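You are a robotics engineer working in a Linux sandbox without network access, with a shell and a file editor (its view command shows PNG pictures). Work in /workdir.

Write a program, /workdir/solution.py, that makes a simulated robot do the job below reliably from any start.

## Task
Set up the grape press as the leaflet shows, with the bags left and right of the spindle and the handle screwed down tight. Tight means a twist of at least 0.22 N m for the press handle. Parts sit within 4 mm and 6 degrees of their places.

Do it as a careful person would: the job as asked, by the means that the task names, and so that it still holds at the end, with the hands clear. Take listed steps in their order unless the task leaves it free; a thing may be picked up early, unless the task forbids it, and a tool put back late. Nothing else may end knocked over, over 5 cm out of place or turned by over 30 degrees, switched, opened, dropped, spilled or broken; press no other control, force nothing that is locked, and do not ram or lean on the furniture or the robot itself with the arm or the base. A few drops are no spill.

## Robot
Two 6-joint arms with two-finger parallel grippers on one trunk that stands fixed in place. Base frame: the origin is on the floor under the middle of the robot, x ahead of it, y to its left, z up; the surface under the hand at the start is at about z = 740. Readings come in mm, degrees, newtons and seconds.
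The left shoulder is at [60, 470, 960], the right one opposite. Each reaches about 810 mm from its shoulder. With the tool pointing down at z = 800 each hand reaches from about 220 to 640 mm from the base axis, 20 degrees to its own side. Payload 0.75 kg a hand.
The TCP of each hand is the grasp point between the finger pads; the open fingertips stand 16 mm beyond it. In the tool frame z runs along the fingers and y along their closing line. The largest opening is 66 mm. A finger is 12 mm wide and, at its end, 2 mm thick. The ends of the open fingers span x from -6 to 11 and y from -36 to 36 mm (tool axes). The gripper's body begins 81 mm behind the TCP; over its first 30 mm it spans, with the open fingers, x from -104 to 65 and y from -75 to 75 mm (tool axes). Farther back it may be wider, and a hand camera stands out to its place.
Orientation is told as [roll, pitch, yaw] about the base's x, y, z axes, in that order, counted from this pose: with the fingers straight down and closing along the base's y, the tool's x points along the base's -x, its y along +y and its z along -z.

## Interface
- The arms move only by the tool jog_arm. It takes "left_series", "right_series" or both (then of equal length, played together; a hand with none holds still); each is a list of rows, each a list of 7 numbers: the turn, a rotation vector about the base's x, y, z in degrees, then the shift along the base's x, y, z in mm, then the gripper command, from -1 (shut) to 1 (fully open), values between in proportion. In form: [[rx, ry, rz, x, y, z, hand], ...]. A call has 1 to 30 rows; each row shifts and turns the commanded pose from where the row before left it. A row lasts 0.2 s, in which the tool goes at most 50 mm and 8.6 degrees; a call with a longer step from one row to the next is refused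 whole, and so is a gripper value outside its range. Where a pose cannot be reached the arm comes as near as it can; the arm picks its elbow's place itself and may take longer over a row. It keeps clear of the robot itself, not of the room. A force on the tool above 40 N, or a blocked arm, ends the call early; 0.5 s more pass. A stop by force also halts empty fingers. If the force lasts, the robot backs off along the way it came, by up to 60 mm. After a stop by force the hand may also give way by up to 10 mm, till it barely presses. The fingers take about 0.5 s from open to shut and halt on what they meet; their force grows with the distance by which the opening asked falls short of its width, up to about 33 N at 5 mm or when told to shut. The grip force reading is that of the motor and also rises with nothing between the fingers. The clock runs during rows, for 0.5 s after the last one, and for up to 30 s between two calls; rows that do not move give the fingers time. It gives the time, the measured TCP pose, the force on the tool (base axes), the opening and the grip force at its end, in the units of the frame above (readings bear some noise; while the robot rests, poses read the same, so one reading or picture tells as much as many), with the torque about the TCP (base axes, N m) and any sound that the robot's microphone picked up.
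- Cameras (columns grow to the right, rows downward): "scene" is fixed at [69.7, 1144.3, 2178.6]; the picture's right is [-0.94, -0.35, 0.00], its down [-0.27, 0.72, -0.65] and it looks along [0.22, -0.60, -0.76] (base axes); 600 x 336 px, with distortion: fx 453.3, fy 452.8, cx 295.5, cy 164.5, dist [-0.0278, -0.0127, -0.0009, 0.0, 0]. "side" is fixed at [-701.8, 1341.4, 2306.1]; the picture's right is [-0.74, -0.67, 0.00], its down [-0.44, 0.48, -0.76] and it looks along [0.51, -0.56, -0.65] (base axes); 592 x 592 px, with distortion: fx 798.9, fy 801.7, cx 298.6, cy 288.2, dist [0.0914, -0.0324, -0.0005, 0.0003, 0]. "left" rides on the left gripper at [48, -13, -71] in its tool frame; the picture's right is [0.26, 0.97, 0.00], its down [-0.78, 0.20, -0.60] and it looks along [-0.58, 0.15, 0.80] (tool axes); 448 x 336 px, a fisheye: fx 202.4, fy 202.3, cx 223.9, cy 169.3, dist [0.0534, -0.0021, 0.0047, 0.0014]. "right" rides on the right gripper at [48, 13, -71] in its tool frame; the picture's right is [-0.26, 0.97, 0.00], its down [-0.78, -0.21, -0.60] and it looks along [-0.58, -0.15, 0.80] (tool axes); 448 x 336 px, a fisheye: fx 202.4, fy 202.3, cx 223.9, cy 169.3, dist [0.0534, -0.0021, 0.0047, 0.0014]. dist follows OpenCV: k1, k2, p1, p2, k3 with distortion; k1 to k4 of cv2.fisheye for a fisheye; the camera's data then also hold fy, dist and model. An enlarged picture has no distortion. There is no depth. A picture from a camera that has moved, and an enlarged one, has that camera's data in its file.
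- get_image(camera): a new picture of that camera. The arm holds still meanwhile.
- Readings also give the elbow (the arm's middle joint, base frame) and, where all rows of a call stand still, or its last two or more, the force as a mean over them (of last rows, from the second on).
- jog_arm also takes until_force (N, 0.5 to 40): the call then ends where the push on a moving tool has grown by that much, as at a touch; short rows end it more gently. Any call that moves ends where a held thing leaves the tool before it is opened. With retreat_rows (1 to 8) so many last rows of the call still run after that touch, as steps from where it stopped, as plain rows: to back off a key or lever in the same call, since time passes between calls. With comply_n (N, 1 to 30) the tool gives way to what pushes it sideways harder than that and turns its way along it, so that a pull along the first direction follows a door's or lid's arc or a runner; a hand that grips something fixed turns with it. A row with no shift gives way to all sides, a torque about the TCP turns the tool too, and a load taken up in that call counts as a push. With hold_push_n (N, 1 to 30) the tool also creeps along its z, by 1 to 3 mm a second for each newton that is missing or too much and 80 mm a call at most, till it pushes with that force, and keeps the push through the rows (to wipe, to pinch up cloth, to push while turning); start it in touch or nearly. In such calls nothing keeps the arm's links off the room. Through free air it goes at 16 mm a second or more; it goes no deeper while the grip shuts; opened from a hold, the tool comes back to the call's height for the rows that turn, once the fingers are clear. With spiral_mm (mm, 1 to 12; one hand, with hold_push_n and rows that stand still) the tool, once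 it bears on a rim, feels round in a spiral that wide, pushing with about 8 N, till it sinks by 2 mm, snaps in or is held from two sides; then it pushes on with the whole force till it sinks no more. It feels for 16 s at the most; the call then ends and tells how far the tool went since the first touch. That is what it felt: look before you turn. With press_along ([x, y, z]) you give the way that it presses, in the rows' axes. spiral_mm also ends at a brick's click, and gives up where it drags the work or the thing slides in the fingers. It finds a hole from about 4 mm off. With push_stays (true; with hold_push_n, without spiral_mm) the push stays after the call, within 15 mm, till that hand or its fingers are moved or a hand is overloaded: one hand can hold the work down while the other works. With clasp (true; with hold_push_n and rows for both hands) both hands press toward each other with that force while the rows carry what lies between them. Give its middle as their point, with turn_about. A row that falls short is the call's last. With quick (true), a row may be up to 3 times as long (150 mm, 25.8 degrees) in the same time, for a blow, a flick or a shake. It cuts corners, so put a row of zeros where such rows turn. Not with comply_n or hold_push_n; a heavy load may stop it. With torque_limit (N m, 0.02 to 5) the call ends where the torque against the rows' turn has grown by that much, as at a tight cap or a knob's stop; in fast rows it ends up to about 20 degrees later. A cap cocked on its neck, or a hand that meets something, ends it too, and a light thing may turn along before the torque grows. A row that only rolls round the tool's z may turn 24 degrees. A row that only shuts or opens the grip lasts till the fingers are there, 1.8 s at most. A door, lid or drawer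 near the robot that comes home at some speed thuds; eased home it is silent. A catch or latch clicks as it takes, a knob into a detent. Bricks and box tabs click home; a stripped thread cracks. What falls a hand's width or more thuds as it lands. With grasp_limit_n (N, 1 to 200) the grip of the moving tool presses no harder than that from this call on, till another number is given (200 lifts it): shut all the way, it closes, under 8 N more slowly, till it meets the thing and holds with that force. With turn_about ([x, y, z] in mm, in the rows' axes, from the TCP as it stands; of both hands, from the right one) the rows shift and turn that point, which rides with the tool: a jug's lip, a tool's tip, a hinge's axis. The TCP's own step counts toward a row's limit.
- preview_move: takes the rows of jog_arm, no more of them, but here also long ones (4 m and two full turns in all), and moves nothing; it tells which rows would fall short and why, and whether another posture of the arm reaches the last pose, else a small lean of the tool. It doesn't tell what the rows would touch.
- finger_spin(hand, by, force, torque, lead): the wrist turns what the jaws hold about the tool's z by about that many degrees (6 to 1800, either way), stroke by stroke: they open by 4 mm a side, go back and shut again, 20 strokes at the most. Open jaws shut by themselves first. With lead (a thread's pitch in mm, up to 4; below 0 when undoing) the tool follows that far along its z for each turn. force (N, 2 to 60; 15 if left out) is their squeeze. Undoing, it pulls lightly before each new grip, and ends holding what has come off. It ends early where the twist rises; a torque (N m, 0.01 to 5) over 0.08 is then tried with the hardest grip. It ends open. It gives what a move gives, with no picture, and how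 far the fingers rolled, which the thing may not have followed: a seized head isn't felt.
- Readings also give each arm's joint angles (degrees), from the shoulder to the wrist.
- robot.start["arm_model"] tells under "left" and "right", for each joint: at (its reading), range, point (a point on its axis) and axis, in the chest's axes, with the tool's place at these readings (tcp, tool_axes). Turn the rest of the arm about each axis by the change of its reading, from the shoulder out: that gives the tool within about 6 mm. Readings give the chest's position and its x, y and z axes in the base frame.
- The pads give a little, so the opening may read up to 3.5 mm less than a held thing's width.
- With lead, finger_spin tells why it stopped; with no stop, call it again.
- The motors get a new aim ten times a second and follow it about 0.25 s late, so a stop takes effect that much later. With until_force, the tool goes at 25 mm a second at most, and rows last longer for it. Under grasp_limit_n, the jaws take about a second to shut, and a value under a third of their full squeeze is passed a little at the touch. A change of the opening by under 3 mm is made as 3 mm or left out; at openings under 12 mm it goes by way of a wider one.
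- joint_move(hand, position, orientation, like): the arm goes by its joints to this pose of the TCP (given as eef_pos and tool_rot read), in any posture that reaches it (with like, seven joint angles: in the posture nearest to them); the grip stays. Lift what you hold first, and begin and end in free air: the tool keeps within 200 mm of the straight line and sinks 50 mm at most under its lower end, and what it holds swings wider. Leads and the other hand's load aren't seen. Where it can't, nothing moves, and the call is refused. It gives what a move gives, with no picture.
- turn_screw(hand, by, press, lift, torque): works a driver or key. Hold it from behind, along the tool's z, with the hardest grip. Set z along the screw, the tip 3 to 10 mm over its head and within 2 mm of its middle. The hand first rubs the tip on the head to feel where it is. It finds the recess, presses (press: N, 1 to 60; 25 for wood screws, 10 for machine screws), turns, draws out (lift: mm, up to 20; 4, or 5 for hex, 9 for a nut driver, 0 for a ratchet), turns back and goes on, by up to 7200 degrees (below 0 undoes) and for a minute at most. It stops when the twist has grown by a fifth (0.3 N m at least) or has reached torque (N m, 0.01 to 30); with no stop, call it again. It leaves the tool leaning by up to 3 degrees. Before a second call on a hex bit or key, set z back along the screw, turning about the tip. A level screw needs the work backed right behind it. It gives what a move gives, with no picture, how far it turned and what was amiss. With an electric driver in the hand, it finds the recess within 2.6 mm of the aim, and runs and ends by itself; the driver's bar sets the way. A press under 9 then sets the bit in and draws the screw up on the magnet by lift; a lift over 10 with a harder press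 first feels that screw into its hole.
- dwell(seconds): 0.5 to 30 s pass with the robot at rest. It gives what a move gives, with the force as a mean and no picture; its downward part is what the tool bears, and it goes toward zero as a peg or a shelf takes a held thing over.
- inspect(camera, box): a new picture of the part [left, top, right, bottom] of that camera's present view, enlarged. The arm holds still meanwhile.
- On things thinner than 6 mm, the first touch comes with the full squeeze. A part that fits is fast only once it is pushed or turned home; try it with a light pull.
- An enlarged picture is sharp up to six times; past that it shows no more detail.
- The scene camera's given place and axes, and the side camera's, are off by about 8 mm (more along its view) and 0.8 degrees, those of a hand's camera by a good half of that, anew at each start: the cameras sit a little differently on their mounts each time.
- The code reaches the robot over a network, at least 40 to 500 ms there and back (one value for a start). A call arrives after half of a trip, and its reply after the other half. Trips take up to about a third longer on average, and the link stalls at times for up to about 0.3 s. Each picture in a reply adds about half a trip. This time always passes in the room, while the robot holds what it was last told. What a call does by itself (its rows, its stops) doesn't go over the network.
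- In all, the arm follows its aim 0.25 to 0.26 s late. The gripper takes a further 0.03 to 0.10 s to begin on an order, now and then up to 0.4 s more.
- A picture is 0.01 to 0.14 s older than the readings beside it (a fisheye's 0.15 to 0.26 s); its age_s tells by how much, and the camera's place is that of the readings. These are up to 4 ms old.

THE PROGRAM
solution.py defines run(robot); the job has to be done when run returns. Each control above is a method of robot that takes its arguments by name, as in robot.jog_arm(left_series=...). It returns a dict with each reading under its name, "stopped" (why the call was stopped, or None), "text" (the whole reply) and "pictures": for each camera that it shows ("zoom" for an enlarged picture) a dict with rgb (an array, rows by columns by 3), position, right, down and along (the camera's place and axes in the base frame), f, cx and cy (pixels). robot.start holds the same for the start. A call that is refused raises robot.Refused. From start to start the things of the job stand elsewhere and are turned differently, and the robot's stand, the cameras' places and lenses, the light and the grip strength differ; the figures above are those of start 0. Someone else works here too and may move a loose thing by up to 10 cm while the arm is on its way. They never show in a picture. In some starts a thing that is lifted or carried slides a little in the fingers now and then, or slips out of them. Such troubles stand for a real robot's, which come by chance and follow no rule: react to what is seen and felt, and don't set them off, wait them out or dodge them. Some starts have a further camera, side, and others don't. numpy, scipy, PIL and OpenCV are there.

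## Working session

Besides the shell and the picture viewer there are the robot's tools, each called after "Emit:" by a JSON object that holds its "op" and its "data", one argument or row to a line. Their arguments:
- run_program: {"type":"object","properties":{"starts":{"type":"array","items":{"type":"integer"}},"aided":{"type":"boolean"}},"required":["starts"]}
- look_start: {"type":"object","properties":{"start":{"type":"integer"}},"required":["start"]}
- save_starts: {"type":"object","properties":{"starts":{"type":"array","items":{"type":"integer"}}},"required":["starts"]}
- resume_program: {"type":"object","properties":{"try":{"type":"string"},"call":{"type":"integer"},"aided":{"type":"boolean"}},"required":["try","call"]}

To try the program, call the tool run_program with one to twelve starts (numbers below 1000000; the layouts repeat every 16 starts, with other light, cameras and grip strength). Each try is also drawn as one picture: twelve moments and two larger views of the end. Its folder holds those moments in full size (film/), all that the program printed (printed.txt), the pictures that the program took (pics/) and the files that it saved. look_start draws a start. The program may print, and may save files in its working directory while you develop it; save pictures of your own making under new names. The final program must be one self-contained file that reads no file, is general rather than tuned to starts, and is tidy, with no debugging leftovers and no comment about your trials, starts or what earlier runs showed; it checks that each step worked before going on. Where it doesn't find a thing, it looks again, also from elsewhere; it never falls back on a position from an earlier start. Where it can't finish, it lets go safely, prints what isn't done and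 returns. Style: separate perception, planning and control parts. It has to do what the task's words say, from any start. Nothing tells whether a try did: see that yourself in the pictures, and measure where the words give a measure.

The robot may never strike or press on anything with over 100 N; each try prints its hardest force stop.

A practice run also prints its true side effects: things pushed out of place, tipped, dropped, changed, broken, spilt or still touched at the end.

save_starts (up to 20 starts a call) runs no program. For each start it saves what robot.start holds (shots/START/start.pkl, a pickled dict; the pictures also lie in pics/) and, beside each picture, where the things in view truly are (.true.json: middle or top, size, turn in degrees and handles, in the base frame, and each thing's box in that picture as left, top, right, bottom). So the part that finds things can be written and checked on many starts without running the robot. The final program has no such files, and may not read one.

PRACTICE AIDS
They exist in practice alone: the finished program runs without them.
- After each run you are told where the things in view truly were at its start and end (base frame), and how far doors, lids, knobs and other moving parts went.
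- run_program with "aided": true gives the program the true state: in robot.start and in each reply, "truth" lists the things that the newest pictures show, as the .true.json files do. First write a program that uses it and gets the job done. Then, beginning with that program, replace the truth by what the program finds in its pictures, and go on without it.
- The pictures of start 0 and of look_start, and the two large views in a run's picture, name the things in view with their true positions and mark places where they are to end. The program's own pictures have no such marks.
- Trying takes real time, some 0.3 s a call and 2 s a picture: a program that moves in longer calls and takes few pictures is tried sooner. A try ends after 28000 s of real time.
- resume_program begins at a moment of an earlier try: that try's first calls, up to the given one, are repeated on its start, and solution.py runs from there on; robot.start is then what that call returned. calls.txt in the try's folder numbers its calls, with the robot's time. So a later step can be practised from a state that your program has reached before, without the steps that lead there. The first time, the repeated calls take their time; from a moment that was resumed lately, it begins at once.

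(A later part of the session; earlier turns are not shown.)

```bash
cd /workdir; cat src/45_detection.py src/60_control.py
```

```text
def find_base(view):
    """Rough place of the base's middle: the big red disc. None if the view shows none."""
    rgb = view.smooth + 6
    red = (rgb[..., 0] > 1.8 * rgb[..., 1]) & (rgb[..., 0] > 1.6 * rgb[..., 2]) & (rgb[..., 2] > 0.62 * rgb[..., 1])
    x, y = np.mgrid[250:800:4, -450:450:4]
    places = np.dstack([x, y, np.full(x.shape, TABLE_Z + 50)])
    radius = 4 * np.hypot(*np.mgrid[-32:33, -32:33])
    template = (radius < 104) - 0.5 * ((radius >= 112) & (radius < 128))
    match = cv2.filter2D(sample(red.astype(np.float32), view.project(places)), -1, template / (radius < 104).sum(),
                         borderType=cv2.BORDER_CONSTANT)
    return places.reshape(-1, 3)[match.argmax()] if match.max() > 0.4 else None


class Look:
    """A part's tint (see View.tints), how much that varies, and two heights between which it is a prism.

    Where a glossy part mirrors the light, its tint goes over to a paler one.
    """

    def __init__(self, tint, spread, levels, gleam=None):
        self.tint, self.spread, self.levels = np.float32(tint), np.float32(spread), levels
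        self.gloss = (np.float32(gleam or tint) - self.tint) / self.spread

    def likeness(self, view):
        offset = (view.tints - self.tint) / self.spread
        offset -= np.clip(offset @ self.gloss / max(self.gloss @ self.gloss, 1e-6), 0, 1)[..., None] * self.gloss
        return np.clip(2 - np.linalg.norm(offset, axis=-1), 0, 1)


LOOKS = {FULL_RACK: Look((0.22, -0.40, -0.4), (0.14, 0.22, 1.2), (4, 20)),
         STAVE: Look((0.30, -0.50, -0.5), (0.11, 0.18, 1.2), (35, 105)),
         BAG: Look((0.34, 0.27, -0.7), (0.18, 0.16, 1.2), (10, 62)),
         HOOP: Look((0.0, 0.0, -1.1), (0.12, 0.12, 0.42), (17, 21)),
         BOARD: Look((0.24, -0.38, 0.0), (0.10, 0.13, 1.0), (3, 11)),
         SPACER: Look((0.30, -0.23, -0.5), (0.10, 0.11, 1.0), (4, 21)),
         WASHER: Look((0.16, -0.70, 0.0), (0.10, 0.14, 0.6), (3, 8), gleam=(-0.04, -0.32, 0.35)),
         HANDLE: Look((0.68, -0.05, -0.7), (0.28, 0.15, 1.2), (16, 20))}
PLAN_CELL = 3.0


def plan_of(look, views, cells):
    """For each cell of the table, how much the column over it has this look; 0.3 where none sees it."""
    total, weight = np.full(cells.shape[:2], 0.003), np.full(cells.shape[:2], 0.01)
    for view in views:
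        pixels = [view.project(cells + level * UP) for level in look.levels]
        seen = np.min([sample(view.clear, p) * view.frames(p) for p in pixels], 0) > 0.9
        likeness = look.likeness(view)
        total += seen * np.min([sample(likeness, p) for p in pixels], 0)
        weight += seen
    return (total / weight).astype(np.float32)


def footprint_template(kind, pose):
    """Weights that reward a plan for filling the part's footprint and for leaving its surround empty."""
    half = int((kind.radius + 18) / PLAN_CELL)
    mask = np.zeros((2 * half + 1,) * 2, np.uint8)
    for solid in kind.solids:
        corners = apply(pose, solid.corners)[:, 1::-1] / PLAN_CELL + half
        cv2.fillConvexPoly(mask, cv2.convexHull(np.round(16 * corners).astype(np.int32)), 1, shift=4)
    surround = cv2.dilate(mask, cv2.getStructuringElement(cv2.MORPH_ELLIPSE, (9, 9))) - mask
    return (mask / mask.sum() - 0.7 * (surround / surround.sum())).astype(np.float32)


def spot(kind, views, low, high, count=1):
    """Up to count parts of a kind that stand on the table within a rectangle, as fits, best first."""
    x, y = np.mgrid[low[0]:high[0]:PLAN_CELL, low[1]:high[1]:PLAN_CELL]
    cells = np.dstack([x, y, np.full(x.shape, TABLE_Z)])
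    plan = plan_of(LOOKS[kind], views, cells)
    turns = turn(2, np.arange(0, 360 / kind.symmetry, 15 if kind.round else 7.5))
    scores = np.array([cv2.filter2D(plan, -1, footprint_template(kind, pose), borderType=cv2.BORDER_CONSTANT)
                       for pose in turns])
    found = []
    while len(found) < count + 2 and scores.max() > 0.3:
        which, i, j = np.unravel_index(scores.argmax(), scores.shape)
        fit = fit_pose(kind, shift(*cells[i, j]) @ turns[which], views, [0.01, 0.01, 6, 4, 4, 0.01])
        fit.score = scores.max()  # DEV
        found.append((scores.max() + fit.share, fit))
        scores[:, np.hypot(x - x[i, j], y - y[i, j]) < max(45, 0.9 * kind.radius)] = 0
    return [fit for _, fit in sorted(found, key=lambda pair: -pair[0]) if fit.share > 0.3][:count]


def stave_signs(view, rack):
    """An image that is 1 where it shows a deeper orange than the rack's, -1 where not, and 0 on known things."""
    orange = view.tints[..., 0] - view.tints[..., 1]
    pixels = view.project(apply(rack, RACK.points[RACK.points[:, 2] > RACK_TOP - 1]))
    seen = view.frames(pixels) & (sample(view.clear, pixels) > 0.9)
    level = np.median(sample(orange, pixels)[seen]) if seen.sum() > 20 else 0.4
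    return (view.clear * np.clip((orange - level - 0.14) / 0.06, -1, 1)).astype(np.float32)


def fallen_staves(views, rack, low, high, count=10):
    """Rough poses of a stave that stands, leans or lies within a rectangle: those that cover the most orange."""
    rng, signs = np.random.default_rng(0), [stave_signs(view, rack) for view in views]
    points = np.array([[0, y, z] for y in (-17, 0, 17) for z in np.linspace(-53, 53, 7)])
    corners, sides = STAVE.corners - STAVE.middle, np.ptp(STAVE.corners, axis=0)

    def merit(middles):
        total, lowest = 0, apply(middles, corners)[..., 2].min(1) - TABLE_Z
        for view, sign in zip(views, signs):
            pixels = view.project(apply(middles, points))
            facing = np.einsum("nk,nkj->nj", unit(view.eye - middles[:, :3, 3]), middles[:, :3, :3])
            total += np.abs(facing) @ (sides.prod() / sides) * (sample(sign, pixels) * view.frames(pixels)).mean(1)
        return total - 200 * np.abs(lowest - np.clip(lowest, 0, RACK_TOP))

    def best_of_scattered(size=5000):
        tilts = rng.uniform(0, 90, size) * (rng.integers(0, 2, size) == [[0], [1]])
        middles = turn(2, rng.uniform(0, 360, size)) @ turn(0, tilts[0]) @ turn(1, tilts[1])
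        middles[:, 2, 3] = TABLE_Z + rng.choice([0, RACK_FLOOR, RACK_TOP], size) - apply(middles, corners)[..., 2].min(1)
        middles[:, :2, 3] = rng.uniform(low, high, (size, 2))
        return middles[np.argsort(-merit(middles))[:5]]

    middles = np.vstack([best_of_scattered() for _ in range(min(30, int(np.prod(high - low) / 12000)))])
    for scatter in np.geomspace(12, 1.5, 14):
        broods = middles[:, None] @ np.array([screw(rng.normal(size=6) * size) for size in np.linspace(0, scatter, 80)])
        middles = broods[np.arange(len(broods)), merit(broods.reshape(-1, 4, 4)).reshape(len(broods), -1).argmax(1)]
    poses = middles[np.argsort(-merit(middles))[:2 * count:2]] @ shift(*-STAVE.middle)
    return [pose if pose[2, 2] > 0 else pose @ STAVE_FLIP for pose in poses]


def relocate(thing, guesses, views, others, low, high):
    """The best fit of a part that has gone astray, at one of the guesses or within a rectangle; or None."""
    def behind(things):
        return [view.behind([solid for other in things for solid in other.solids()]) for view in views]

    def taken(pose):
        return any(np.linalg.norm(other.middle() - apply(pose, kind.middle)) < 15 for other in others if other.kind is kind)

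    kind, seen = thing.kind, behind(others)
    fits = [best_fit(kind, pose, seen, [0.4, 0.4, 3, 3, 3, 1], widenings=[1]) for pose in guesses]
    fits = [fit for fit in fits if fit.share > 0.65 and fit.count > 25]
    if kind is STAVE:
        rack = next(other for other in others if other.kind is RACK)
        poses = [pose @ shift(z=26) @ turn(0, tilt) @ shift(z=-22) for pose in guesses for tilt in (-38, -22, 0, 22, 38)]
        poses += fallen_staves(behind([other for other in others if other is not rack]), rack.pose, low, high)
        fits += [fit for fit in (fit_pose(kind, pose, seen, [4] * 6) for pose in poses) if fit.share > 0.6 and fit.count > 150]
    fits = [fit for fit in fits if not taken(fit.pose)] or spot(kind, seen, low, high)
    return max(fits, key=lambda fit: fit.share * fit.count ** 0.3, default=None)


class Sighting:
    """The base as one hand's camera saw it at known joint readings."""

    def __init__(self, hand, readings, view, fit):
        self.hand, self.readings = hand, readings
        self.seen = inverse(view.pose) @ fit.pose @ shift(z=SOCKET_TOP)
        self.doubt = np.hypot(fit.doubt, [0.07] * 3 + [0.4] * 3)


def calibrate(models, base, sightings):
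    """The arm models and the base's pose that explain the sightings best."""
    def unpack(x):
        fitted = {hand: ArmModel(hand, models[hand].nominal_mount, x[18 * i:18 * i + 18] * ArmModel.SPREAD)
                  for i, hand in enumerate(HANDS)}
        return fitted, shift(x[36], x[37], TABLE_Z) @ turn(2, x[38])

    def residuals(x):
        fitted, pose = unpack(x)
        rows = []
        for hand, model in fitted.items():
            own = [sighting for sighting in sightings if sighting.hand == hand]
            if own:
                cameras = model.camera(model.true_joints(np.array([sighting.readings for sighting in own])))
                miss = inverse(pose @ shift(z=SOCKET_TOP)) @ cameras @ np.array([sighting.seen for sighting in own])
                rows.append(np.c_[rotation_vector(miss), miss[:, :3, 3]] / [sighting.doubt for sighting in own])
        return np.r_[np.vstack(rows).ravel(), x[:36], x[38] / 3]

    x = np.r_[np.concatenate([models[hand].errors / ArmModel.SPREAD for hand in HANDS]), base[:2, 3], heading(base[:, 0])]
    x = robust_fit(residuals, x, 6 * len(sightings), scale=30, iterations=2)
    x = robust_fit(residuals, x, 6 * len(sightings), scale=3, iterations=2)
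    return unpack(x)


# ======================================================================================
# Control
# ======================================================================================

LOG = []  # DEV
PROBE = lambda arm: ""  # DEV
CHECKPOINT = lambda name, thing: None  # DEV
class Trouble(Exception):
    """A step did not go as planned."""


class GiveUp(Exception):
    """The job cannot be finished."""


class Blocked(Trouble):
    """A hand does not get to where it was sent."""


def reported_tool(reply, hand):
    pose = shift(*reply[hand + "_eef_pos"])
    pose[:3, :3] = Rotation.from_euler("xyz", reply[hand + "_tool_rot"], degrees=True).as_matrix()
    return pose @ TOOL_DOWN


def reported_camera(picture):
    pose = shift(*picture["position"])
    axes = np.array([picture["right"], picture["down"], picture["along"]]).T
    pose[:3, :3] = Rotation.from_matrix(axes).as_matrix()
    return pose


class Arm:
    """One arm with its gripper and camera. Poses and joint angles are true ones, not readings."""
    # The soft joints come to rest off their aim: by their weight, and by friction against the last motion.
    DROOP, DROOP_PER_LOAD = np.array([0, -0.33, 0, 0, 0, 0]), np.array([0, 0.16, 0.19, 0.2, 0, 0])
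    LAG, LAG_PER_LOAD = np.array([0.07, 0.28, 0.35, 0.15, 0.17, 0.08]), np.array([0, 0.055, 0, 0, 0, 0])
    DEAD_BAND = np.array([0.06, 0.3, 0.25, 0.15, 0.15, 0.2])
    GIVE = 0.19  # degrees per N m

    def __init__(self, robot, hand):
        self.robot, self.hand, self.lens = robot, hand, robot.start["pictures"][hand]
        self.model = ArmModel(hand, inverse(reported_tool(robot.start, hand)) @ reported_camera(self.lens))
        self.take_readings(robot.start)
        self.grip, self.trim, self.direction = 1.0, np.zeros(6), np.zeros(6)
        self.aim = self.resting_aim()  # the commanded pose, from which the robot counts its rows
        self.synchronised = False  # whether the robot is known to have the same aim
        self.load, self.held_width = None, 0.0  # the Thing in the hand, with its pose in the tool frame

    def take_readings(self, reply):
        """Joint readings, made finer by the reported tool pose."""
        coarse, back = np.delete(reply[self.hand + "_joint angles"], 2), inverse(reported_tool(reply, self.hand))

        def residuals(joints):
            miss = back @ tool_pose(self.hand, joints)
            return np.r_[(joints - coarse) / 0.04, miss[:3, 3] / 0.1, rotation_vector(miss) / 0.07]

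        self.readings = robust_fit(residuals, coarse, 0, 1, iterations=1)
        self.opening, self.force, self.moment = (reply[f"{self.hand}_{name}"] for name in ("grip_width", "force", "moment"))
        self.finger_force = reply[self.hand + "_finger_force"]  # DEV

    def joints(self):
        return self.model.true_joints(self.readings)

    def pose(self):
        return tool_pose(self.hand, self.joints())

    def load_pose(self):
        return self.pose() @ self.load.pose

    def solids(self):
        return arm_solids(self.hand, self.joints(), self.opening)

    def balls(self, joints=None):
        load = [np.append(self.load.middle(), self.load.kind.radius)] if self.load else np.empty((0, 4))
        return arm_balls(self.hand, self.joints() if joints is None else joints, load)

    def allowance(self, joints):
        """By how much the soft joints have to be aimed off, to come to rest at a posture."""
        torques = gravity_torques(self.hand, joints)
        return self.direction * (self.LAG + self.LAG_PER_LOAD * np.abs(torques)) - self.DROOP - self.DROOP_PER_LOAD * torques

    def resting_aim(self):
        """The aim at which the arm would rest in free air as it does now."""
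        return tool_pose(self.hand, self.readings + self.allowance(self.joints()))

    def astray(self):
        """How far the arm is from where its aim should put it, in millimetres; a degree counts as six."""
        step = step_between(self.resting_aim(), self.aim)
        return max(np.linalg.norm(step[3:]), 6 * np.linalg.norm(step[:3]))

    def rows_for(self, aims):
        """The aims, with more in between where a step is too long for a row."""
        return [pose for a, b in zip([self.aim, *aims], aims) for pose in poses_toward(a, b, 49, 8.4)]

    def series(self, aims):
        """The rows that take the commanded pose through the aims."""
        rows = [[*step_between(a, b).tolist(), self.grip] for a, b in zip([self.aim, *aims], aims)]
        return {self.hand + "_series": rows}

    def in_reach(self, aims):
        """Ask the robot whether it can take the tool through the aims."""
        stride = (len(aims) + 29) // 30
        try:
            text = self.robot.preview_move(**self.series(aims[(len(aims) - 1) % stride::stride]))["text"]
            if "every row is in reach" not in text: print('   PREVIEW', self.hand, len(aims), text[:200], solve_joints(self.hand, aims[-1]).round())  # DEV
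            return "every row is in reach" in text
        except self.robot.Refused:
            return False

    def play(self, aims):
        """Take the commanded pose through the aims, with one row for each where the step is short enough."""
        path = self.rows_for(aims)
        for first in range(0, len(path), 30):
            part = path[first:first + 30]
            reply = self.robot.jog_arm(**self.series(part))
            self.take_readings(reply)
            self.aim = reported_tool(reply, self.hand) if reply["stopped"] else part[-1]
            if reply["stopped"]:
                raise Trouble(f"the {self.hand} arm {reply['stopped']}")
            if self.astray() > 50:
                self.aim = self.resting_aim()
                raise Trouble(f"the {self.hand} arm does not follow its aim")

    def wait(self, seconds):
        self.take_readings(self.robot.dwell(seconds=seconds))

    def regain_aim(self, rise):
        """Rise clear of what the hand may touch. If it is far from where it should be, reckon its aim anew."""
        self.trim, self.synchronised = np.zeros(6), False
        postures = [solve_joints(self.hand, shift(z=height) @ self.pose(), min(JOINT_LOW[2], self.joints()[2]))
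                    for height in np.linspace(0, rise, 6)[1:]]
        aims = self.aims_through(postures) if rise else [self.aim]
        self.take_readings(self.robot.jog_arm(**self.series(self.rows_for(aims))))
        self.aim = aims[-1]
        print('   regain', self.hand, rise, 'astray', round(self.astray(), 1))  # DEV
        if self.astray() > 25:
            self.aim = self.resting_aim()

    def synchronise(self):
        """In free air, give the robot the aim as an absolute pose."""
        angles = Rotation.from_matrix((self.aim @ TOOL_DOWN)[:3, :3]).as_euler("xyz", degrees=True)
        before = self.pose()  # DEV
        try:
            reply = self.robot.joint_move(hand=self.hand, position=self.aim[:3, 3].tolist(), orientation=angles.tolist(),
                                          like=np.insert(self.readings, 2, 0).tolist())
        except self.robot.Refused:
            print('   SYNC refused', self.hand)  # DEV
            return
        self.take_readings(reply)
        self.synchronised = not reply["stopped"]
        print('   sync', self.hand, step_between(before, self.pose()).round(1))  # DEV

    def aims_through(self, postures, extra=0.0, still_shoulder=False):
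        """One aim for each posture, such that the soft joints end up there, and the last one once more."""
        if np.abs(np.diff([self.joints(), *postures], axis=0)).max() > 45:
            raise Trouble(f"the {self.hand} wrist would have to swing round")
        aims, last = [], self.joints()
        shoulder = solve_joints(self.hand, self.aim)[1]
        for joints in postures:
            moving = np.abs(joints - last) > self.DEAD_BAND
            self.direction = np.where(moving, np.sign(joints - last), self.direction)
            last = np.where(moving, joints, last)
            aim = self.model.readings(joints) + self.allowance(joints) + self.trim + extra
            aim[1:3] = shoulder if still_shoulder else min(aim[1], JOINT_HIGH[1] + 0.9), max(aim[2], 15.0)
            aims.append(tool_pose(self.hand, aim))
        return aims + aims[-1:]

    def paced(self, corners, pace):
        """Postures along the corners, about pace mm apart, with gentle ends."""
        corners = np.array(corners)
        legs = np.diff(corners, axis=0)
        travel = np.linalg.norm(np.diff(tool_pose(self.hand, corners)[:, :3, 3], axis=0), axis=1)
        marks = np.r_[0, np.cumsum(np.maximum(travel, 7 * np.abs(legs).max(1)) + 1e-6)]
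        share = np.linspace(0, 1, int(1.3 * marks[-1] / pace) + 2)[1:]
        share = 0.4 * share + 0.3 * (1 - np.cos(np.pi * share))
        return [np.array([np.interp(s * marks[-1], marks, column) for column in corners.T]) for s in share]

    def follow(self, route):
        """Travel along a route, unless the robot says that it cannot. Tells whether it did."""
        up, across, down = route
        postures = self.paced(up, 18) if len(up) > 1 else []
        for leg in zip(across, across[1:]):
            postures += self.paced(leg, 40)
        postures += self.paced(down, 18) if len(down) > 1 else []
        self.trim *= 0.5
        aims = self.aims_through(postures)
        possible = self.in_reach(aims)
        if possible:
            self.play(aims)
        return possible

    def without_shoulder(self, pose, point):
        """A posture that takes a point of the tool to its aim by the less sticky joints alone, or None."""
        def residuals(others):
            tool = tool_pose(self.hand, np.insert(others, 1, now[1]))
            return np.r_[(apply(tool, point) - apply(pose, point)) / 0.25, rotation_vector(tool @ inverse(pose))]

        now, exact = self.joints(), solve_joints(self.hand, pose)
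        others = robust_fit(residuals, np.delete(exact, 1), 0, 1, iterations=2)
        good = abs(exact[1] - now[1]) < 1.2 and np.linalg.norm(residuals(others)) < 0.8 and others[1] > JOINT_LOW[2] - 4
        return np.insert(others, 1, now[1]) if good else None

    def glide(self, pose, point=PAD, pace=8.0, push=0.0, toward=-UP):
        """Go straight to a pose nearby, pressing the point on with so many newtons. Returns the joints' shortfall."""
        start = self.pose()
        step = step_between(start, pose)  # DEV
        postures = solve_joints(self.hand, np.array(poses_toward(start, pose, pace, pace / 4)), JOINT_LOW[2] - 4)
        fine = self.without_shoulder(pose, point)
        if fine is not None:
            postures = np.linspace(self.joints(), fine, len(postures) + 1)[1:]
        pressing = joint_torques(self.hand, arm_frames(self.hand, postures[-1]), [(5, push, apply(pose, point))], toward)
        self.play(self.aims_through(postures, self.GIVE * pressing, fine is not None))
        LOG.append(dict(hand=self.hand, fine=fine is not None, want=postures[-1], got=self.joints(), start=solve_joints(self.hand, start), readings=self.readings, aim=solve_joints(self.hand, self.aim), trim=self.trim.copy(), direction=self.direction.copy(), push=push, n=self.robot.n, miss=self.miss(pose, point), step=step, force=self.force, moment=self.moment, load=self.load and self.load.kind.name))  # DEV
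        return (postures[-1] - self.joints()) * [1, fine is None, 1, 1, 1, 1]

    def miss(self, pose, point):
        """How far a point of the tool frame is from where the pose would put it."""
        return apply(self.pose(), point) - apply(pose, point)

    def settle(self, pose, point, tolerance, rise_tolerance=3.0, tries=4):
        """Glide and trim until a point of the tool frame is within the tolerances, sideways and in height."""
        for attempt in range(tries + 3):
            shortfall, miss = self.glide(pose, point), self.miss(pose, point)
            size, aside = np.linalg.norm(miss), np.hypot(*miss[:2])
            if abs(miss[2]) > 5: print('      far', attempt, miss.round(1), shortfall.round(2), self.direction, self.trim.round(2), self.force)  # DEV
            if miss[2] > rise_tolerance and self.force[2] > 16:
                break
            self.trim = np.clip(self.trim + (min(0.7, 5 / size) if size > 2.5 else 0.4) * shortfall, -2, 2)
            if aside < tolerance + 0.08 * attempt and abs(miss[2]) < rise_tolerance:
                return
            if attempt + 1 >= tries and aside < tolerance + 4 and abs(miss[2]) < rise_tolerance + 3:
                return
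        self.trim = np.zeros(6)
        self.rise(1)
        raise Blocked(f"the {self.hand} hand is held up by something")

    def hold_load_at(self, pose, tolerance, rise_tolerance=3.0, tries=4):
        self.settle(pose @ inverse(self.load.pose), self.load.pose[:3, 3], tolerance, rise_tolerance, tries)

    def trace(self, poses):
        """Pass through the poses, one to a row."""
        self.play(self.aims_through(solve_joints(self.hand, np.array(poses), JOINT_LOW[2] - 4)))

    def rise(self, height):
        self.glide(shift(z=height) @ self.pose())

    def open_to(self, opening):
        self.grip = float(np.clip(2 * opening / MAX_OPENING - 1, -1, 1))
        self.play([self.aim] * 3)

    def blank_view(self, joints=None):
        """What the camera's geometry is at a posture, without taking a picture."""
        return View(self.lens, self.model.camera(self.joints() if joints is None else joints))

    def picture(self, points=None, border=0.1, wait=True):
        """The camera's whole view, or the part of it round the points, enlarged."""
        if wait:
            self.wait(0.5)
        view = self.blank_view()
        if points is None:
            return View(self.robot.get_image(camera=self.hand)["pictures"][self.hand], view.pose)
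        pixels = np.clip(view.project(points), 0, view.size)
        middle, half = (pixels.min(0) + pixels.max(0)) / 2, max((0.5 + border) * np.ptp(pixels, axis=0).max(), 35)
        corners = np.r_[np.maximum(middle - half, 0), np.minimum(middle + half, view.size)]
        return View(self.robot.inspect(camera=self.hand, box=[int(c) for c in corners])["pictures"]["zoom"], view.pose)
```

```bash
cd /workdir; cat src/50_planning.py
```

```text
# ======================================================================================
# Planning
# ======================================================================================

class Relief:
    """Height map of the things on the table, widened by a safety margin."""
    CELL, ORIGIN, SIZE = 1.5, np.array([100.0, -900.0]), (640, 1200)

    def __init__(self, things):
        self.heights = np.full(self.SIZE, TABLE_Z, np.float32)
        bodies = [apply(pose, solid.corners) for thing in things for solid, pose in thing.solids()]
        for corners in sorted(bodies, key=lambda corners: corners[:, 2].max()):
            cells = (corners[:, :2] - self.ORIGIN)[:, ::-1] / self.CELL
            outline = cv2.convexHull(np.round(16 * cells).astype(np.int32))
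            cv2.fillConvexPoly(self.heights, outline, float(corners[:, 2].max()), shift=4)
        self.widened = {0: self.heights}

    def depth(self, points, margin):
        """How far the deepest point of each set lies under the surface (negative: above it)."""
        cells = int(round(margin / self.CELL))
        if cells not in self.widened:
            disc = cv2.getStructuringElement(cv2.MORPH_ELLIPSE, (2 * cells + 1,) * 2)
            self.widened[cells] = cv2.dilate(self.heights, disc)
        index = np.clip((points[..., :2] - self.ORIGIN) / self.CELL + 0.5, 0, np.subtract(self.SIZE, 1)).astype(int)
        return (self.widened[cells][index[..., 0], index[..., 1]] - points[..., 2]).max(-1)


class Space:
    """Where one arm, with what it holds, can go among the things and beside the other arm."""

    def __init__(self, model, things, other_balls, opening, load=None):
        self.model, self.hand, self.other_balls = model, model.hand, other_balls
        self.relief, self.rng = Relief(things), np.random.default_rng(0)
        self.seen_relief = Relief([thing for thing in things if len(thing.kind.edges)])
        shape = GRIPPER[self.hand]
        self.points, self.load_balls = shape.points(opening)[shape.sparse], np.empty((0, 4))
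        if load:
            self.points = np.vstack([self.points, apply(load.pose, load.kind.points)])
            self.load_balls = np.append(load.middle(), load.kind.radius)[None]

    def apart(self, joints):
        """Gap to the other arm."""
        centres, radii = arm_balls(self.hand, joints, self.load_balls)
        other_centres, other_radii = self.other_balls
        gaps = np.linalg.norm(centres[..., None, :] - other_centres, axis=-1) - radii[:, None] - other_radii
        return gaps.min((-1, -2))

    def free(self, joints, margin):
        frames = arm_frames(self.hand, joints)
        return ((self.relief.depth(apply(frames[-1], self.points), margin) < -margin)
                & (self.relief.depth(apply(frames[2], FOREARM_POINTS), margin) < -margin)
                & (self.apart(joints) > margin))

    def connects(self, start, goal, margin):
        steps = int(np.abs(goal - start).max() * 12 / margin) + 2
        return all(self.free(np.linspace(start, goal, count), margin).all() for count in (6, steps))

    def climb(self, joints, margin, slant=0.0):
        """Postures up from the given one until the hand is in free air, or None.

        With a slant the higher ones draw back toward the robot, which gets the hand away from the leaflet.
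        """
        pose, rungs = tool_pose(self.hand, joints), [joints]
        least_room = min(-5, self.model.room(joints) - 3)
        for height in np.arange(10, 330, 10):
            if self.free(rungs[-1], margin):
                return rungs
            back = slant * max(0, height - 70)
            rungs.append(solve_joints(self.hand, shift(x=-back, z=height) @ pose, min(JOINT_LOW[2], joints[2])))
            if self.model.room(rungs[-1]) < least_room or np.abs(rungs[-1] - rungs[-2]).max() > 25:
                break
            if self.apart(rungs[-1]) < min(10, self.apart(joints) - 3):
                break
            if back and self.seen_relief.depth(apply(tool_pose(self.hand, rungs[-1]), self.points), 9) > -9:
                break
        return None if slant else self.climb(joints, margin, slant=0.8)

    def crossings(self, start, goal, margin):
        """Free paths between two free postures, as lists of corners, short ones first."""
        if self.connects(start, goal, margin):
            yield [start, goal]
        weights = np.array([3, 3, 2.5, 1, 1, 0.6])
        for corners, scatter in ((1, 18), (1, 40), (2, 25), (2, 45)):
            along = np.sort(self.rng.uniform(0, 1, (400, corners, 1)), axis=1)
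            vias = start + along * (goal - start) + self.rng.normal(size=(400, corners, 6)) * scatter / weights ** 0.5
            vias = np.clip(vias, JOINT_LOW + 5, JOINT_HIGH - 5)
            paths = [[start, *via, goal] for via in vias[self.free(vias, margin + 10).all(1)]]
            paths.sort(key=lambda path: np.linalg.norm(np.diff(path, axis=0) * weights, axis=1).sum())
            for path in paths[:60]:
                if all(self.connects(a, b, margin) for a, b in zip(path, path[1:])):
                    yield path
                    break

    def routes(self, start, goal):
        """Routes, best first. Each is the way up, the way across and the way down, as lists of postures."""
        for margin in (24, 12) if self.apart(goal) > 10 else ():
            up, down = self.climb(start, margin), self.climb(goal, margin)
            for across in self.crossings(up[-1], down[-1], margin) if up and down else ():
                yield up, across, down[::-1]


def look_postures(model, target, distances, elevations=range(15, 90, 10)):
    """Postures whose camera has the target in the part of its picture that the fingers leave free."""
    sight = unit(np.array([-0.24, -CAMERA_ON_TOOL[model.hand][1] / 200, 1.0]))
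    to_tool = screw(np.r_[np.degrees(np.cross(sight, UP)), 0, 0, 0]) @ shift(*-CAMERA_ON_TOOL[model.hand])
    azimuth, elevation, roll = (grid.ravel() for grid in np.meshgrid(range(0, 360, 12), elevations, range(0, 360, 20)))
    aims = shift(*target) @ turn(2, azimuth) @ turn(1, -90 - elevation) @ turn(2, roll)
    joints = solve_joints(model.hand, np.vstack([aims @ shift(z=-distance) @ to_tool for distance in distances]))
    return joints[model.room(joints) > 7]


def spread_postures(postures, count):
    """So many of the postures, as unlike each other as can be, in an order that keeps the way short."""
    if len(postures) <= count:
        return postures
    scaled = postures / np.maximum(postures.std(0), 1)
    chosen = [int(np.argmin(np.linalg.norm(scaled - scaled.mean(0), axis=1)))]
    while len(chosen) < count:
        chosen.append(int(np.linalg.norm(scaled[:, None] - scaled[chosen], axis=2).min(1).argmax()))
    tour = [chosen.pop(0)]
    while chosen:
        tour.append(chosen.pop(int(np.abs(postures[chosen] - postures[tour[-1]]).max(1).argmin())))
    return postures[tour]


class Option:
    """One hand with one grasp at one pose of a part.

    Drop is how far above that pose the hand has to let go, and gap how much wider than the part the fingers open.
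    """

    def __init__(self, hand, grasp, part_pose, cost, drop, gap):
        self.hand, self.grasp, self.part_pose, self.cost, self.drop, self.gap = hand, grasp, part_pose, cost, drop, gap

    def tool(self):
        return self.part_pose @ self.grasp.pose


def posture_cost(model, joints):
    """Grows toward the ends of the joints' ranges, most toward the stretched elbow, and where things went wrong."""
    stretch = np.maximum(0, 1 - (joints[..., 2] - JOINT_LOW[2]) / 35)
    awkward = sum(np.exp(-(np.linalg.norm(joints - posture, axis=-1) / 25) ** 2) for posture in model.awkward)
    return np.maximum(0, 1 - model.room(joints) / 20) ** 2 + stretch ** 2 + awkward


def hand_options(model, grasps, poses, relief, gaps, most_drop, lift):
    """For each grasp the best of the part's poses at which this hand can use it, or None.

    The fingers need room between two gaps. The hand has to make the shift lift, and to go roughly up from there.
    """
    hand, poses = model.hand, np.array(poses)
    tools = poses[None] @ np.array([grasp.pose for grasp in grasps])[:, None]
    joints, highest, lifted = (solve_joints(hand, move @ tools) for move in (np.eye(4), shift(z=most_drop), lift))
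    raised = solve_joints(hand, shift(z=max(120 - lift[2, 3], 40)) @ lift @ tools, JOINT_LOW[2])
    room, most_room = model.room(joints), model.room(highest)
    usable = (np.maximum(room, most_room) >= 0) & (model.room(lifted) >= 0) & (model.room(raised) >= -3)
    usable &= np.abs(raised - joints).max(-1) < 75
    least_drops = most_drop * np.clip(-room / np.maximum(most_room - room, 1e-6), 0, 1)
    postures = np.maximum(posture_cost(model, joints), posture_cost(model, lifted))
    postures += 0.15 * angle_between(poses[:, :3, 2], UP)
    result = []
    for index, grasp in enumerate(grasps):
        best, points = None, GRIPPER[hand].swept(*np.minimum(np.add(grasp.width, gaps), MAX_OPENING))
        for which in sorted(np.flatnonzero(usable[index]), key=postures[index].__getitem__):
            cost = grasp.cost + postures[index, which]
            if best and cost >= best.cost:
                break
            placed = apply(tools[index, which], points)
            drop = max(least_drops[index, which], relief.depth(placed, 1.5) + 0.5)
            if drop > most_drop:
                continue
            if relief.depth(apply(arm_frames(hand, joints[index, which])[2], FOREARM_POINTS), 15) > -10:
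                continue
            crowding = sum(np.clip(relief.depth(placed[points[:, 2] < -10], margin) + margin - drop, 0, 12)
                           for margin in (3, 6))
            cost += 0.08 * drop + 0.05 * crowding
            if not best or cost < best.cost:
                best = Option(hand, grasp, poses[which], cost, drop, gaps[1])
        result.append(best)
    return result


class Situation:
    """The arms' models and the things that stand round a part."""

    def __init__(self, models, kind, others):
        self.models, self.kind, self.others = models, kind, others
        self.relief = Relief(others)

    def alike(self, poses):
        return [pose @ twist for pose in poses for twist in self.kind.turns]

    def overhung(self, pose):
        """Whether a part on the table reaches under something."""
        seen = [thing for thing in self.others if len(thing.kind.edges)]
        return pose[2, 3] < TABLE_Z + 1 and Relief(seen).depth(apply(pose, self.kind.points), 1.5) > 5

    def picks(self, pose, leans=(0,), gap=None, grasps=None):
        """Options to take the part up. One that is taken askew is tipped by the grip; a fallen one needs level jaws."""
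        thing, pivot, gaps = Thing(self.kind, pose), shift(z=self.kind.height - 15), [gap or self.kind.pick_gap] * 2
        if thing.fallen():
            poses, relief = [pose, pose @ STAVE_FLIP], self.relief
        else:
            poses, relief = [pose @ pivot @ turn(1, lean) @ inverse(pivot) for lean in leans], Relief(self.others + [thing])
        options = [option for model in self.models.values()
                   for option in hand_options(model, grasps or self.kind.grasps, self.alike(poses), relief, gaps, 0, shift(z=35))]
        return [None if option and thing.fallen() and abs(option.tool()[2, 1]) > 0.3 else option for option in options]

    def drop_offs(self, place, grasps=None, hands=HANDS):
        """Options to set the part down."""
        kind = self.kind
        height = max(self.relief.depth(apply(place.detour @ place.pose, kind.points), 4), place.mouth) + 10
        lift = place.detour @ shift(z=height)
        most_drop, gaps = kind.most_drop if place.mouth else 3, (-2, kind.release_gap)
        return [option for hand in hands for option in hand_options(
            self.models[hand], grasps or kind.grasps, self.alike(place.poses), self.relief, gaps, most_drop, lift)]


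class Carry:
    """One hand takes a thing up with one option and sets it down at a place with another."""

    def __init__(self, thing, place, pick, drop_off):
        self.thing, self.place, self.pick, self.drop_off = thing, place, pick, drop_off
        self.cost = pick.cost + drop_off.cost


def carries(thing, place, picks, drop_offs):
    return [Carry(thing, place, pick, drop_off) for pick, drop_off in zip(picks, drop_offs) if pick and drop_off]


def cheapest(choices):
    return min(choices, key=lambda choice: choice.cost, default=None)


def table_rests(kind, base, things, count=14):
    """Free places on the table, well spread, those near the robot's middle first."""
    relief, yaws = Relief(things), turn(2, np.arange(0, 360 / kind.symmetry, 30))
    spots = [shift(x, y, TABLE_Z) for x in base[0, 3] + np.arange(TABLE_EDGE + kind.radius, 150, 20) for y in range(-520, 521, 20)]
    spots.sort(key=lambda spot: np.hypot(spot[0, 3] - 250, spot[1, 3]))
    chosen, rests = [], []
    for spot in spots:
        if len(chosen) < count and all(np.linalg.norm(spot - other) > 55 for other in chosen):
            free = relief.depth(apply(spot @ yaws, kind.points), 15) < 1
            if free.mean() > 0.3:
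                chosen.append(spot)
                rests += [Place(kind, spot @ yaw) for yaw in yaws[free]]
    return rests


def plan_carry(models, things, candidates, place, rests):
    """The next carry that gets one of the candidates to the place, by way of a rest if that is safer."""
    kind, now = place.kind, Situation(models, place.kind, things)
    without = {thing: Situation(models, kind, [other for other in things if other is not thing]) for thing in candidates}
    candidates = [thing for thing in candidates if not without[thing].overhung(thing.pose)]
    for leans in dict.fromkeys([(0,), kind.leans]):
        picks = {thing: without[thing].picks(thing.pose, leans) for thing in candidates}
        best = cheapest(carry for thing in candidates
                        for carry in carries(thing, place, picks[thing], without[thing].drop_offs(place)))
        least, drop_offs = best.cost if best else np.inf, now.drop_offs(place)
        for rest in rests() if least > 2.2 and any(map(any, picks.values())) else ():
            second = cheapest(carries(None, place, now.picks(rest.pose), drop_offs))
            if second and second.cost + 1 < least:
                down = now.drop_offs(rest)
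                first = cheapest(carry for thing in candidates for carry in carries(thing, rest, picks[thing], down))
                if first and first.cost + second.cost + 1 < least:
                    best, least = first, first.cost + second.cost + 1
        if best:
            return best
    return None


def plan_tow(models, base, things, thing):
    """How to drag a part over the table to where it has more room: an option and the pose to end at; or None."""
    situation = Situation(models, thing.kind, [other for other in things if other is not thing])
    relief, points = situation.relief, apply(thing.pose, thing.kind.points)

    def crowding(step, margins=(3, 12, 25, 40)):
        return sum(np.mean(relief.depth(points[:, None] + step, margin) > 1) for margin in margins)

    steps = [polar(length, azimuth) for length in (40, 70) for azimuth in range(0, 360, 15)]
    steps = [step for step in steps if (points + step)[:, 0].min() > base[0, 3] + TABLE_EDGE and crowding(step) < crowding(0)]
    options = sorted(filter(None, situation.picks(thing.pose, grasps=thing.kind.tows)), key=lambda option: option.cost)
    for step in sorted(steps, key=lambda step: crowding(step) + np.linalg.norm(step) / 1000):
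        way = np.linspace(0, step, 12)
        if np.diff([crowding(part, [3]) for part in way]).max() > 0.02:
            continue
        for option in options:
            hand = apply(option.tool(), GRIPPER[option.hand].points(option.grasp.width + option.gap))
            room = models[option.hand].room(solve_joints(option.hand, shift(*step) @ option.tool()))
            if room > 3 and relief.depth(hand + way[:, None], 1.5).max() < 0:
                return option, shift(*step) @ option.part_pose
    return None


def plan_drop_off(arm, things, places):
    """The best of the places for what an arm holds, as it holds it, and how to set it down there; or None."""
    now = Situation({arm.hand: arm.model}, arm.load.kind, things)
    grasp = Grasp(inverse(arm.load.pose), arm.opening + 2)
    choices = [(place, *now.drop_offs(place, [grasp], [arm.hand])) for place in places]
    return min((choice for choice in choices if choice[1]), key=lambda choice: choice[1].cost, default=None)


class Crank:
    """Half turns of the handle, with one of its bars between the fingers of the nearer hand.

    A sweep is that bar's clockwise angle round the spindle, counted from the direction of the shoulder.
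    """
    RADIUS, FIRST, LAST = 34.0, -105.0, 100.0
    FORK, OPENING = np.array([1.5, 0.0, 5.0]), 25.0  # where the bar lies in the tool frame, and the gap for it

    def __init__(self, models, base):
        self.axis = base[:3, 3]
        self.hand = min(HANDS, key=lambda hand: np.linalg.norm(SHOULDER[hand] - self.axis))
        self.near = heading(SHOULDER[self.hand] - self.axis)
        for self.tilt in range(10, 50, 2):
            poses = [self.tool(sweep, self.axis[2] + SPINDLE_TIP, back) for sweep in (self.FIRST, self.LAST) for back in (0, 45)]
            if models[self.hand].room(solve_joints(self.hand, np.array(poses))).min() > 12:
                break

    def tool(self, sweep, level, back=0.0):
        """The tool's pose at a sweep when the handle's underside is at a level, drawn back along the fingers."""
        bar = polar(1.0, self.near - sweep)
        along = polar(-np.sin(np.radians(self.tilt)), self.near, -np.cos(np.radians(self.tilt)))
        closing = unit(np.cross(along, bar))
        pose = shift(*self.axis[:2] + self.RADIUS * bar[:2], level + BAR_HEIGHT)
        pose[:3, :3] = np.c_[np.cross(closing, along), closing, along]
        return pose @ shift(*-self.FORK) @ shift(z=-back)

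    def sweep(self, tool):
        return wrap(self.near - heading(apply(tool, self.FORK) - self.axis))

    def handle_sweep(self, handle):
        """The sweep of the bar that is to be pushed next."""
        return (self.near - heading(handle[:3, 0]) - self.FIRST) % 180 + self.FIRST

    def onward(self, sweep):
        return polar(1.0, self.near - sweep - 90)


class MouthSearch:
    """Where a mouth is likely to be, given the spots at which a part has landed on its rim."""

    def __init__(self):
        self.spots = np.dstack(np.mgrid[-4:4.1:0.25, -4:4.1:0.25])
        radius = np.linalg.norm(self.spots, axis=-1)
        self.belief = np.exp(-0.5 * (radius / 0.7) ** 2) + 0.04 * np.exp(-0.5 * (radius / 2) ** 2)

    def missed_at(self, spot):
        self.belief *= 1 - 0.75 / (1 + (np.abs(self.spots - spot).max(-1) / 0.9) ** 4)

    def best_spot(self):
        return self.spots.reshape(-1, 2)[cv2.GaussianBlur(self.belief, (0, 0), 3).argmax()]
```

```bash
cd /workdir; cat src/70_workcell.py
```

```text
class Workcell:
    """Both arms and what is known of the table."""

    def __init__(self, robot):
        self.arms = {hand: Arm(robot, hand) for hand in HANDS}
        self.things = [Thing(STAND, shift(z=TABLE_Z)), Thing(UNSEEN, shift(z=TABLE_Z))]
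        self.base = None
        self.vacated = []  # the things that were picked up, as they stood

    @property
    def models(self):
        return {hand: arm.model for hand, arm in self.arms.items()}

    def space(self, arm, other_joints=None):
        other = self.arms[OTHER[arm.hand]]
        things = self.things if self.base is None else self.things + [Thing(MOVED, self.base)]
        return Space(arm.model, things, other.balls(other_joints), arm.opening, arm.load)

    def go(self, arm, goal):
        """Go to a posture if there is a way while the other arm stays. Tells whether there was."""
        space = self.space(arm)
        up = not arm.synchronised and space.climb(arm.joints(), 20)
        if up:
            arm.play(arm.aims_through(arm.paced(up, 18) if len(up) > 1 else up))
            arm.synchronise()
        return any(map(arm.follow, itertools.islice(space.routes(arm.joints(), goal), 5)))

    def travel(self, arm, goal, later=()):
        """Go to a posture; the other arm makes way for it, and for the postures that come later."""
        if self.space(arm).apart(np.array([goal, *later])).min() > 20 and self.go(arm, goal):
            return
        self.park(self.arms[OTHER[arm.hand]])
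        if not self.go(arm, goal):
            raise Trouble(f"the {arm.hand} arm finds no free way")

    def park(self, arm):
        if np.abs(arm.joints() - PARKED).max() > 5 and not self.go(arm, PARKED):
            raise Trouble(f"the {arm.hand} arm finds no free way back")

    def recover(self):
        """After trouble, note a load that has gone, get the hands clear and make sure of their aims."""
        for arm in self.arms.values():
            arm.wait(1.0)
            if arm.load and arm.opening < arm.held_width - 6:
                fallen = Thing(arm.load.kind, upright(arm.load_pose(), TABLE_Z))
                arm.load, fallen.lost = None, True
                self.things.append(fallen)
            if not arm.load and arm.grip == -1:
                arm.open_to(arm.opening + 12)
            arm.regain_aim(0 if self.space(arm).free(arm.joints(), 15) else 30)

    def persist(self, step, attempts=3):
        """Do a step, and do it again after trouble."""
        for attempt in range(attempts):
            try:
                if attempt:
                    self.recover()
                return step()
            except Trouble as trouble:
                reason = str(trouble)
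                print(f"Trouble: {reason}.")
        raise GiveUp(reason)

    def screens(self, but=()):
        """All solids that may hide something."""
        owners = [thing for thing in self.things if thing.screens()] + list(self.arms.values())
        solids = [solid for owner in owners if owner not in but for solid in owner.solids()]
        for arm in self.arms.values():
            if arm.load and arm.load not in but and arm not in but:
                solids += Thing(arm.load.kind, arm.load_pose()).solids()
        return solids

    def wake(self):
        """Bring both arms from wherever they stand to their own sides."""
        for arm in sorted(self.arms.values(), key=lambda arm: MIRROR[arm.hand] * arm.aim[1, 3]):
            arm.regain_aim(0)
            self.travel(arm, PARKED)

    def free_looks(self, arm, target, distances, margin, elevations=range(15, 90, 10)):
        postures = look_postures(arm.model, target, distances, elevations)
        postures = postures[np.random.default_rng(0).permutation(len(postures))[:900]]
        return postures[self.space(arm).free(postures, margin)]

    def sight_base(self, arm, rough):
        """Measure the base from where the arm is. While the arm's errors are unknown, find it first."""
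        pose, spread = self.base, [0.7, 0.7, 0.7, 4, 4, 4]
        if rough:
            middle = find_base(arm.picture())
            if middle is None:
                return None
            pose, spread = shift(middle[0], middle[1], TABLE_Z), [3.5, 3.5, 4.5, 9, 9, 10]
        view = arm.picture(apply(pose, BASE.solids[0].corners), border=0.12)
        view.screens = self.screens(but=self.loose(BASE))
        fits = [fit_pose(BASE, pose, [view], spread, pose @ shift(z=SOCKET_TOP))]
        while fits[-1].share < 0.7 and len(fits) < 4:
            pose = max(fits, key=lambda fit: fit.share).pose
            fits.append(fit_pose(BASE, pose, [view], [3, 3, 3, 4, 4, 7], pose @ shift(z=SOCKET_TOP)))
        fit = max(fits, key=lambda fit: fit.share)
        return Sighting(arm.hand, arm.readings, view, fit) if fit.share > 0.55 and fit.count > 150 else None

    def learn(self, sightings):
        start = shift(535, 0, TABLE_Z) if self.base is None else self.base
        models, self.base = calibrate(self.models, start, sightings)
        for hand, arm in self.arms.items():
            arm.model = models[hand]

    def calibrate_arms(self):
        """Look at the base from many postures, to learn where it is and how each arm misreads."""
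        sightings = []
        for hand, arm in self.arms.items():
            self.park(self.arms[OTHER[hand]])
            target = np.array([535, -50, TABLE_Z + 50]) if self.base is None else apply(self.base, [0, 0, 50])
            postures = self.free_looks(arm, target, [420], 60, [45, 55, 65])
            for posture in spread_postures(postures, 6):
                if self.go(arm, posture):
                    sightings += filter(None, [self.sight_base(arm, rough=True)])
                if any(sighting.hand == hand for sighting in sightings):
                    break
            else:
                raise Trouble("the base is not to be seen")
            self.learn(sightings)
            self.things[1:] = [Thing(CLUTTER, self.base), Thing(BASE, self.base), Thing(LEAFLET, self.base)]
            postures = self.free_looks(arm, apply(self.base, [0, 0, 50]), [240, 300, 380], 50, range(25, 80, 10))
            for posture in spread_postures(postures, 12):
                if self.go(arm, posture):
                    sightings += filter(None, [self.sight_base(arm, sum(s.hand == hand for s in sightings) < 4)])
                    self.learn(sightings)
            if sum(sighting.hand == hand for sighting in sightings) < 6:
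                raise Trouble(f"the {hand} camera does not see the base well")
            self.park(arm)
        self.things[1:] = [Thing(CLUTTER, self.base), Thing(BASE, self.base), Thing(LEAFLET, self.base)]

    def check_base(self):
        """Look whether the base has been pushed aside; if so, what sits in it has gone along."""
        arm, steps = min(self.arms.values(), key=lambda arm: bool(arm.load)), []
        postures = self.free_looks(arm, apply(self.base, [0, 0, 50]), [300, 380], 40, range(25, 70, 10))
        for posture in spread_postures(postures, 3):
            sighting = self.go(arm, posture) and self.sight_base(arm, rough=False)
            if sighting:
                steps.append(step_between(self.base, arm.blank_view().pose @ sighting.seen @ shift(z=-SOCKET_TOP)))
        self.park(arm)
        _, _, yaw, x, y, _ = np.median(steps, 0) if len(steps) > 1 else np.zeros(6)
        print('   base check', np.round(steps, 1))  # DEV
        if np.hypot(x, y) > 2 or abs(yaw) > 1.5:
            before, self.base = self.base, shift(x, y) @ self.base @ turn(2, yaw)
            for thing in self.things:
                if thing.kind is BASE or thing.in_place:
                    thing.pose = self.base @ inverse(before) @ thing.pose

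    def overlook(self, arm, target, distances, turn_away=0):
        """A wide picture of a place, from as steeply above as the arm can manage."""
        postures = self.free_looks(arm, target, distances, 30, range(35, 95, 10))
        steepness = -unit(target - arm.model.camera(postures)[:, :3, 3])[:, 2]
        order = np.argsort(np.abs(postures - arm.joints()).max(1) / 600 - steepness)
        if not any(self.go(arm, posture) for posture in postures[np.roll(order, -turn_away)[:15:5]]):
            return None
        view = arm.picture()
        view.screens = [solid for any_arm in self.arms.values() for solid in any_arm.solids()]
        return view

    def overlook_table(self, turn_away=0):
        views = []
        for hand, arm in self.arms.items():
            self.park(self.arms[OTHER[hand]])
            for x, y in ((-110, 420), (110, 420), (110, 200), (-110, 200), (-190, 30)):
                views.append(self.overlook(arm, apply(self.base, [x, -MIRROR[hand] * y, 0]), [340, 400], turn_away))
            self.park(arm)
        return [view for view in views if view]

    def others(self, thing):
        return [other for other in self.things if other is not thing]

    def loose(self, kind):
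        return [thing for thing in self.things if thing.kind is kind and not thing.in_place]

    def survey(self):
        """Find all the parts on the table; look again from other postures while any is missing."""
        wanted = {FULL_RACK: 1, BAG: 2, HOOP: 1, BOARD: 1, SPACER: 2, WASHER: 1, HANDLE: 1}
        views, middle = [], self.base[:2, 3]
        for turn_away in (0, 12, 40):
            views += self.overlook_table(turn_away)
            found = [Thing(BASE, self.base)]
            for kind, count in wanted.items():
                screens = [solid for thing in found for solid in thing.solids()]
                fits = spot(kind, [view.behind(screens) for view in views], middle - [310, 650], middle + [290, 650], count)
                found += [Thing(kind, fit.pose) for fit in fits]
            if len(found) == 1 + sum(wanted.values()):
                break
        else:
            missing = [kind.name for kind, count in wanted.items() if sum(thing.kind is kind for thing in found) < count]
            raise Trouble("not found: " + ", ".join(missing))
        rack = found.pop(1).pose
        self.things = [Thing(STAND, shift(z=TABLE_Z)), Thing(LEAFLET, self.base), Thing(RACK, rack), *found]
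        self.things += [Thing(STAVE, rack @ slot) for slot in RACK_SLOTS]

    def find_again(self, thing, guesses):
        """Look for a part at some poses, then round them from several sides, then all over the table.

        A stave may have come to rest anyhow, so it takes both hands' views. Returns the arm that has the part in view.
        """
        last, views = thing.middle(), []

        def search(middle, reach):
            fit = relocate(thing, guesses, views, [other for other in self.others(thing) if other.screens()],
                           middle[:2] - reach, middle[:2] + reach)
            if fit:
                log('again', thing.kind.name, fit, thing.pose)  # DEV
                thing.found_at(fit.pose)
            return bool(fit)

        nearer, farther = sorted(self.arms.values(), key=lambda arm: np.linalg.norm(SHOULDER[arm.hand] - last))
        for arm, turn_away in ((nearer, 0), (nearer, 25), (farther, 0)):
            self.park(self.arms[OTHER[arm.hand]])
            views += filter(None, [self.overlook(arm, last, [280, 350], turn_away)])
            if views and (thing.kind is not STAVE or arm is farther) and search(last, 180):
                return arm
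        self.park(farther)
        views += self.overlook_table()
        if not search(self.base[:3, 3], np.array([310, 650])):
            raise GiveUp(f"the {thing.kind.name} is not to be found on the table")
        return None
```

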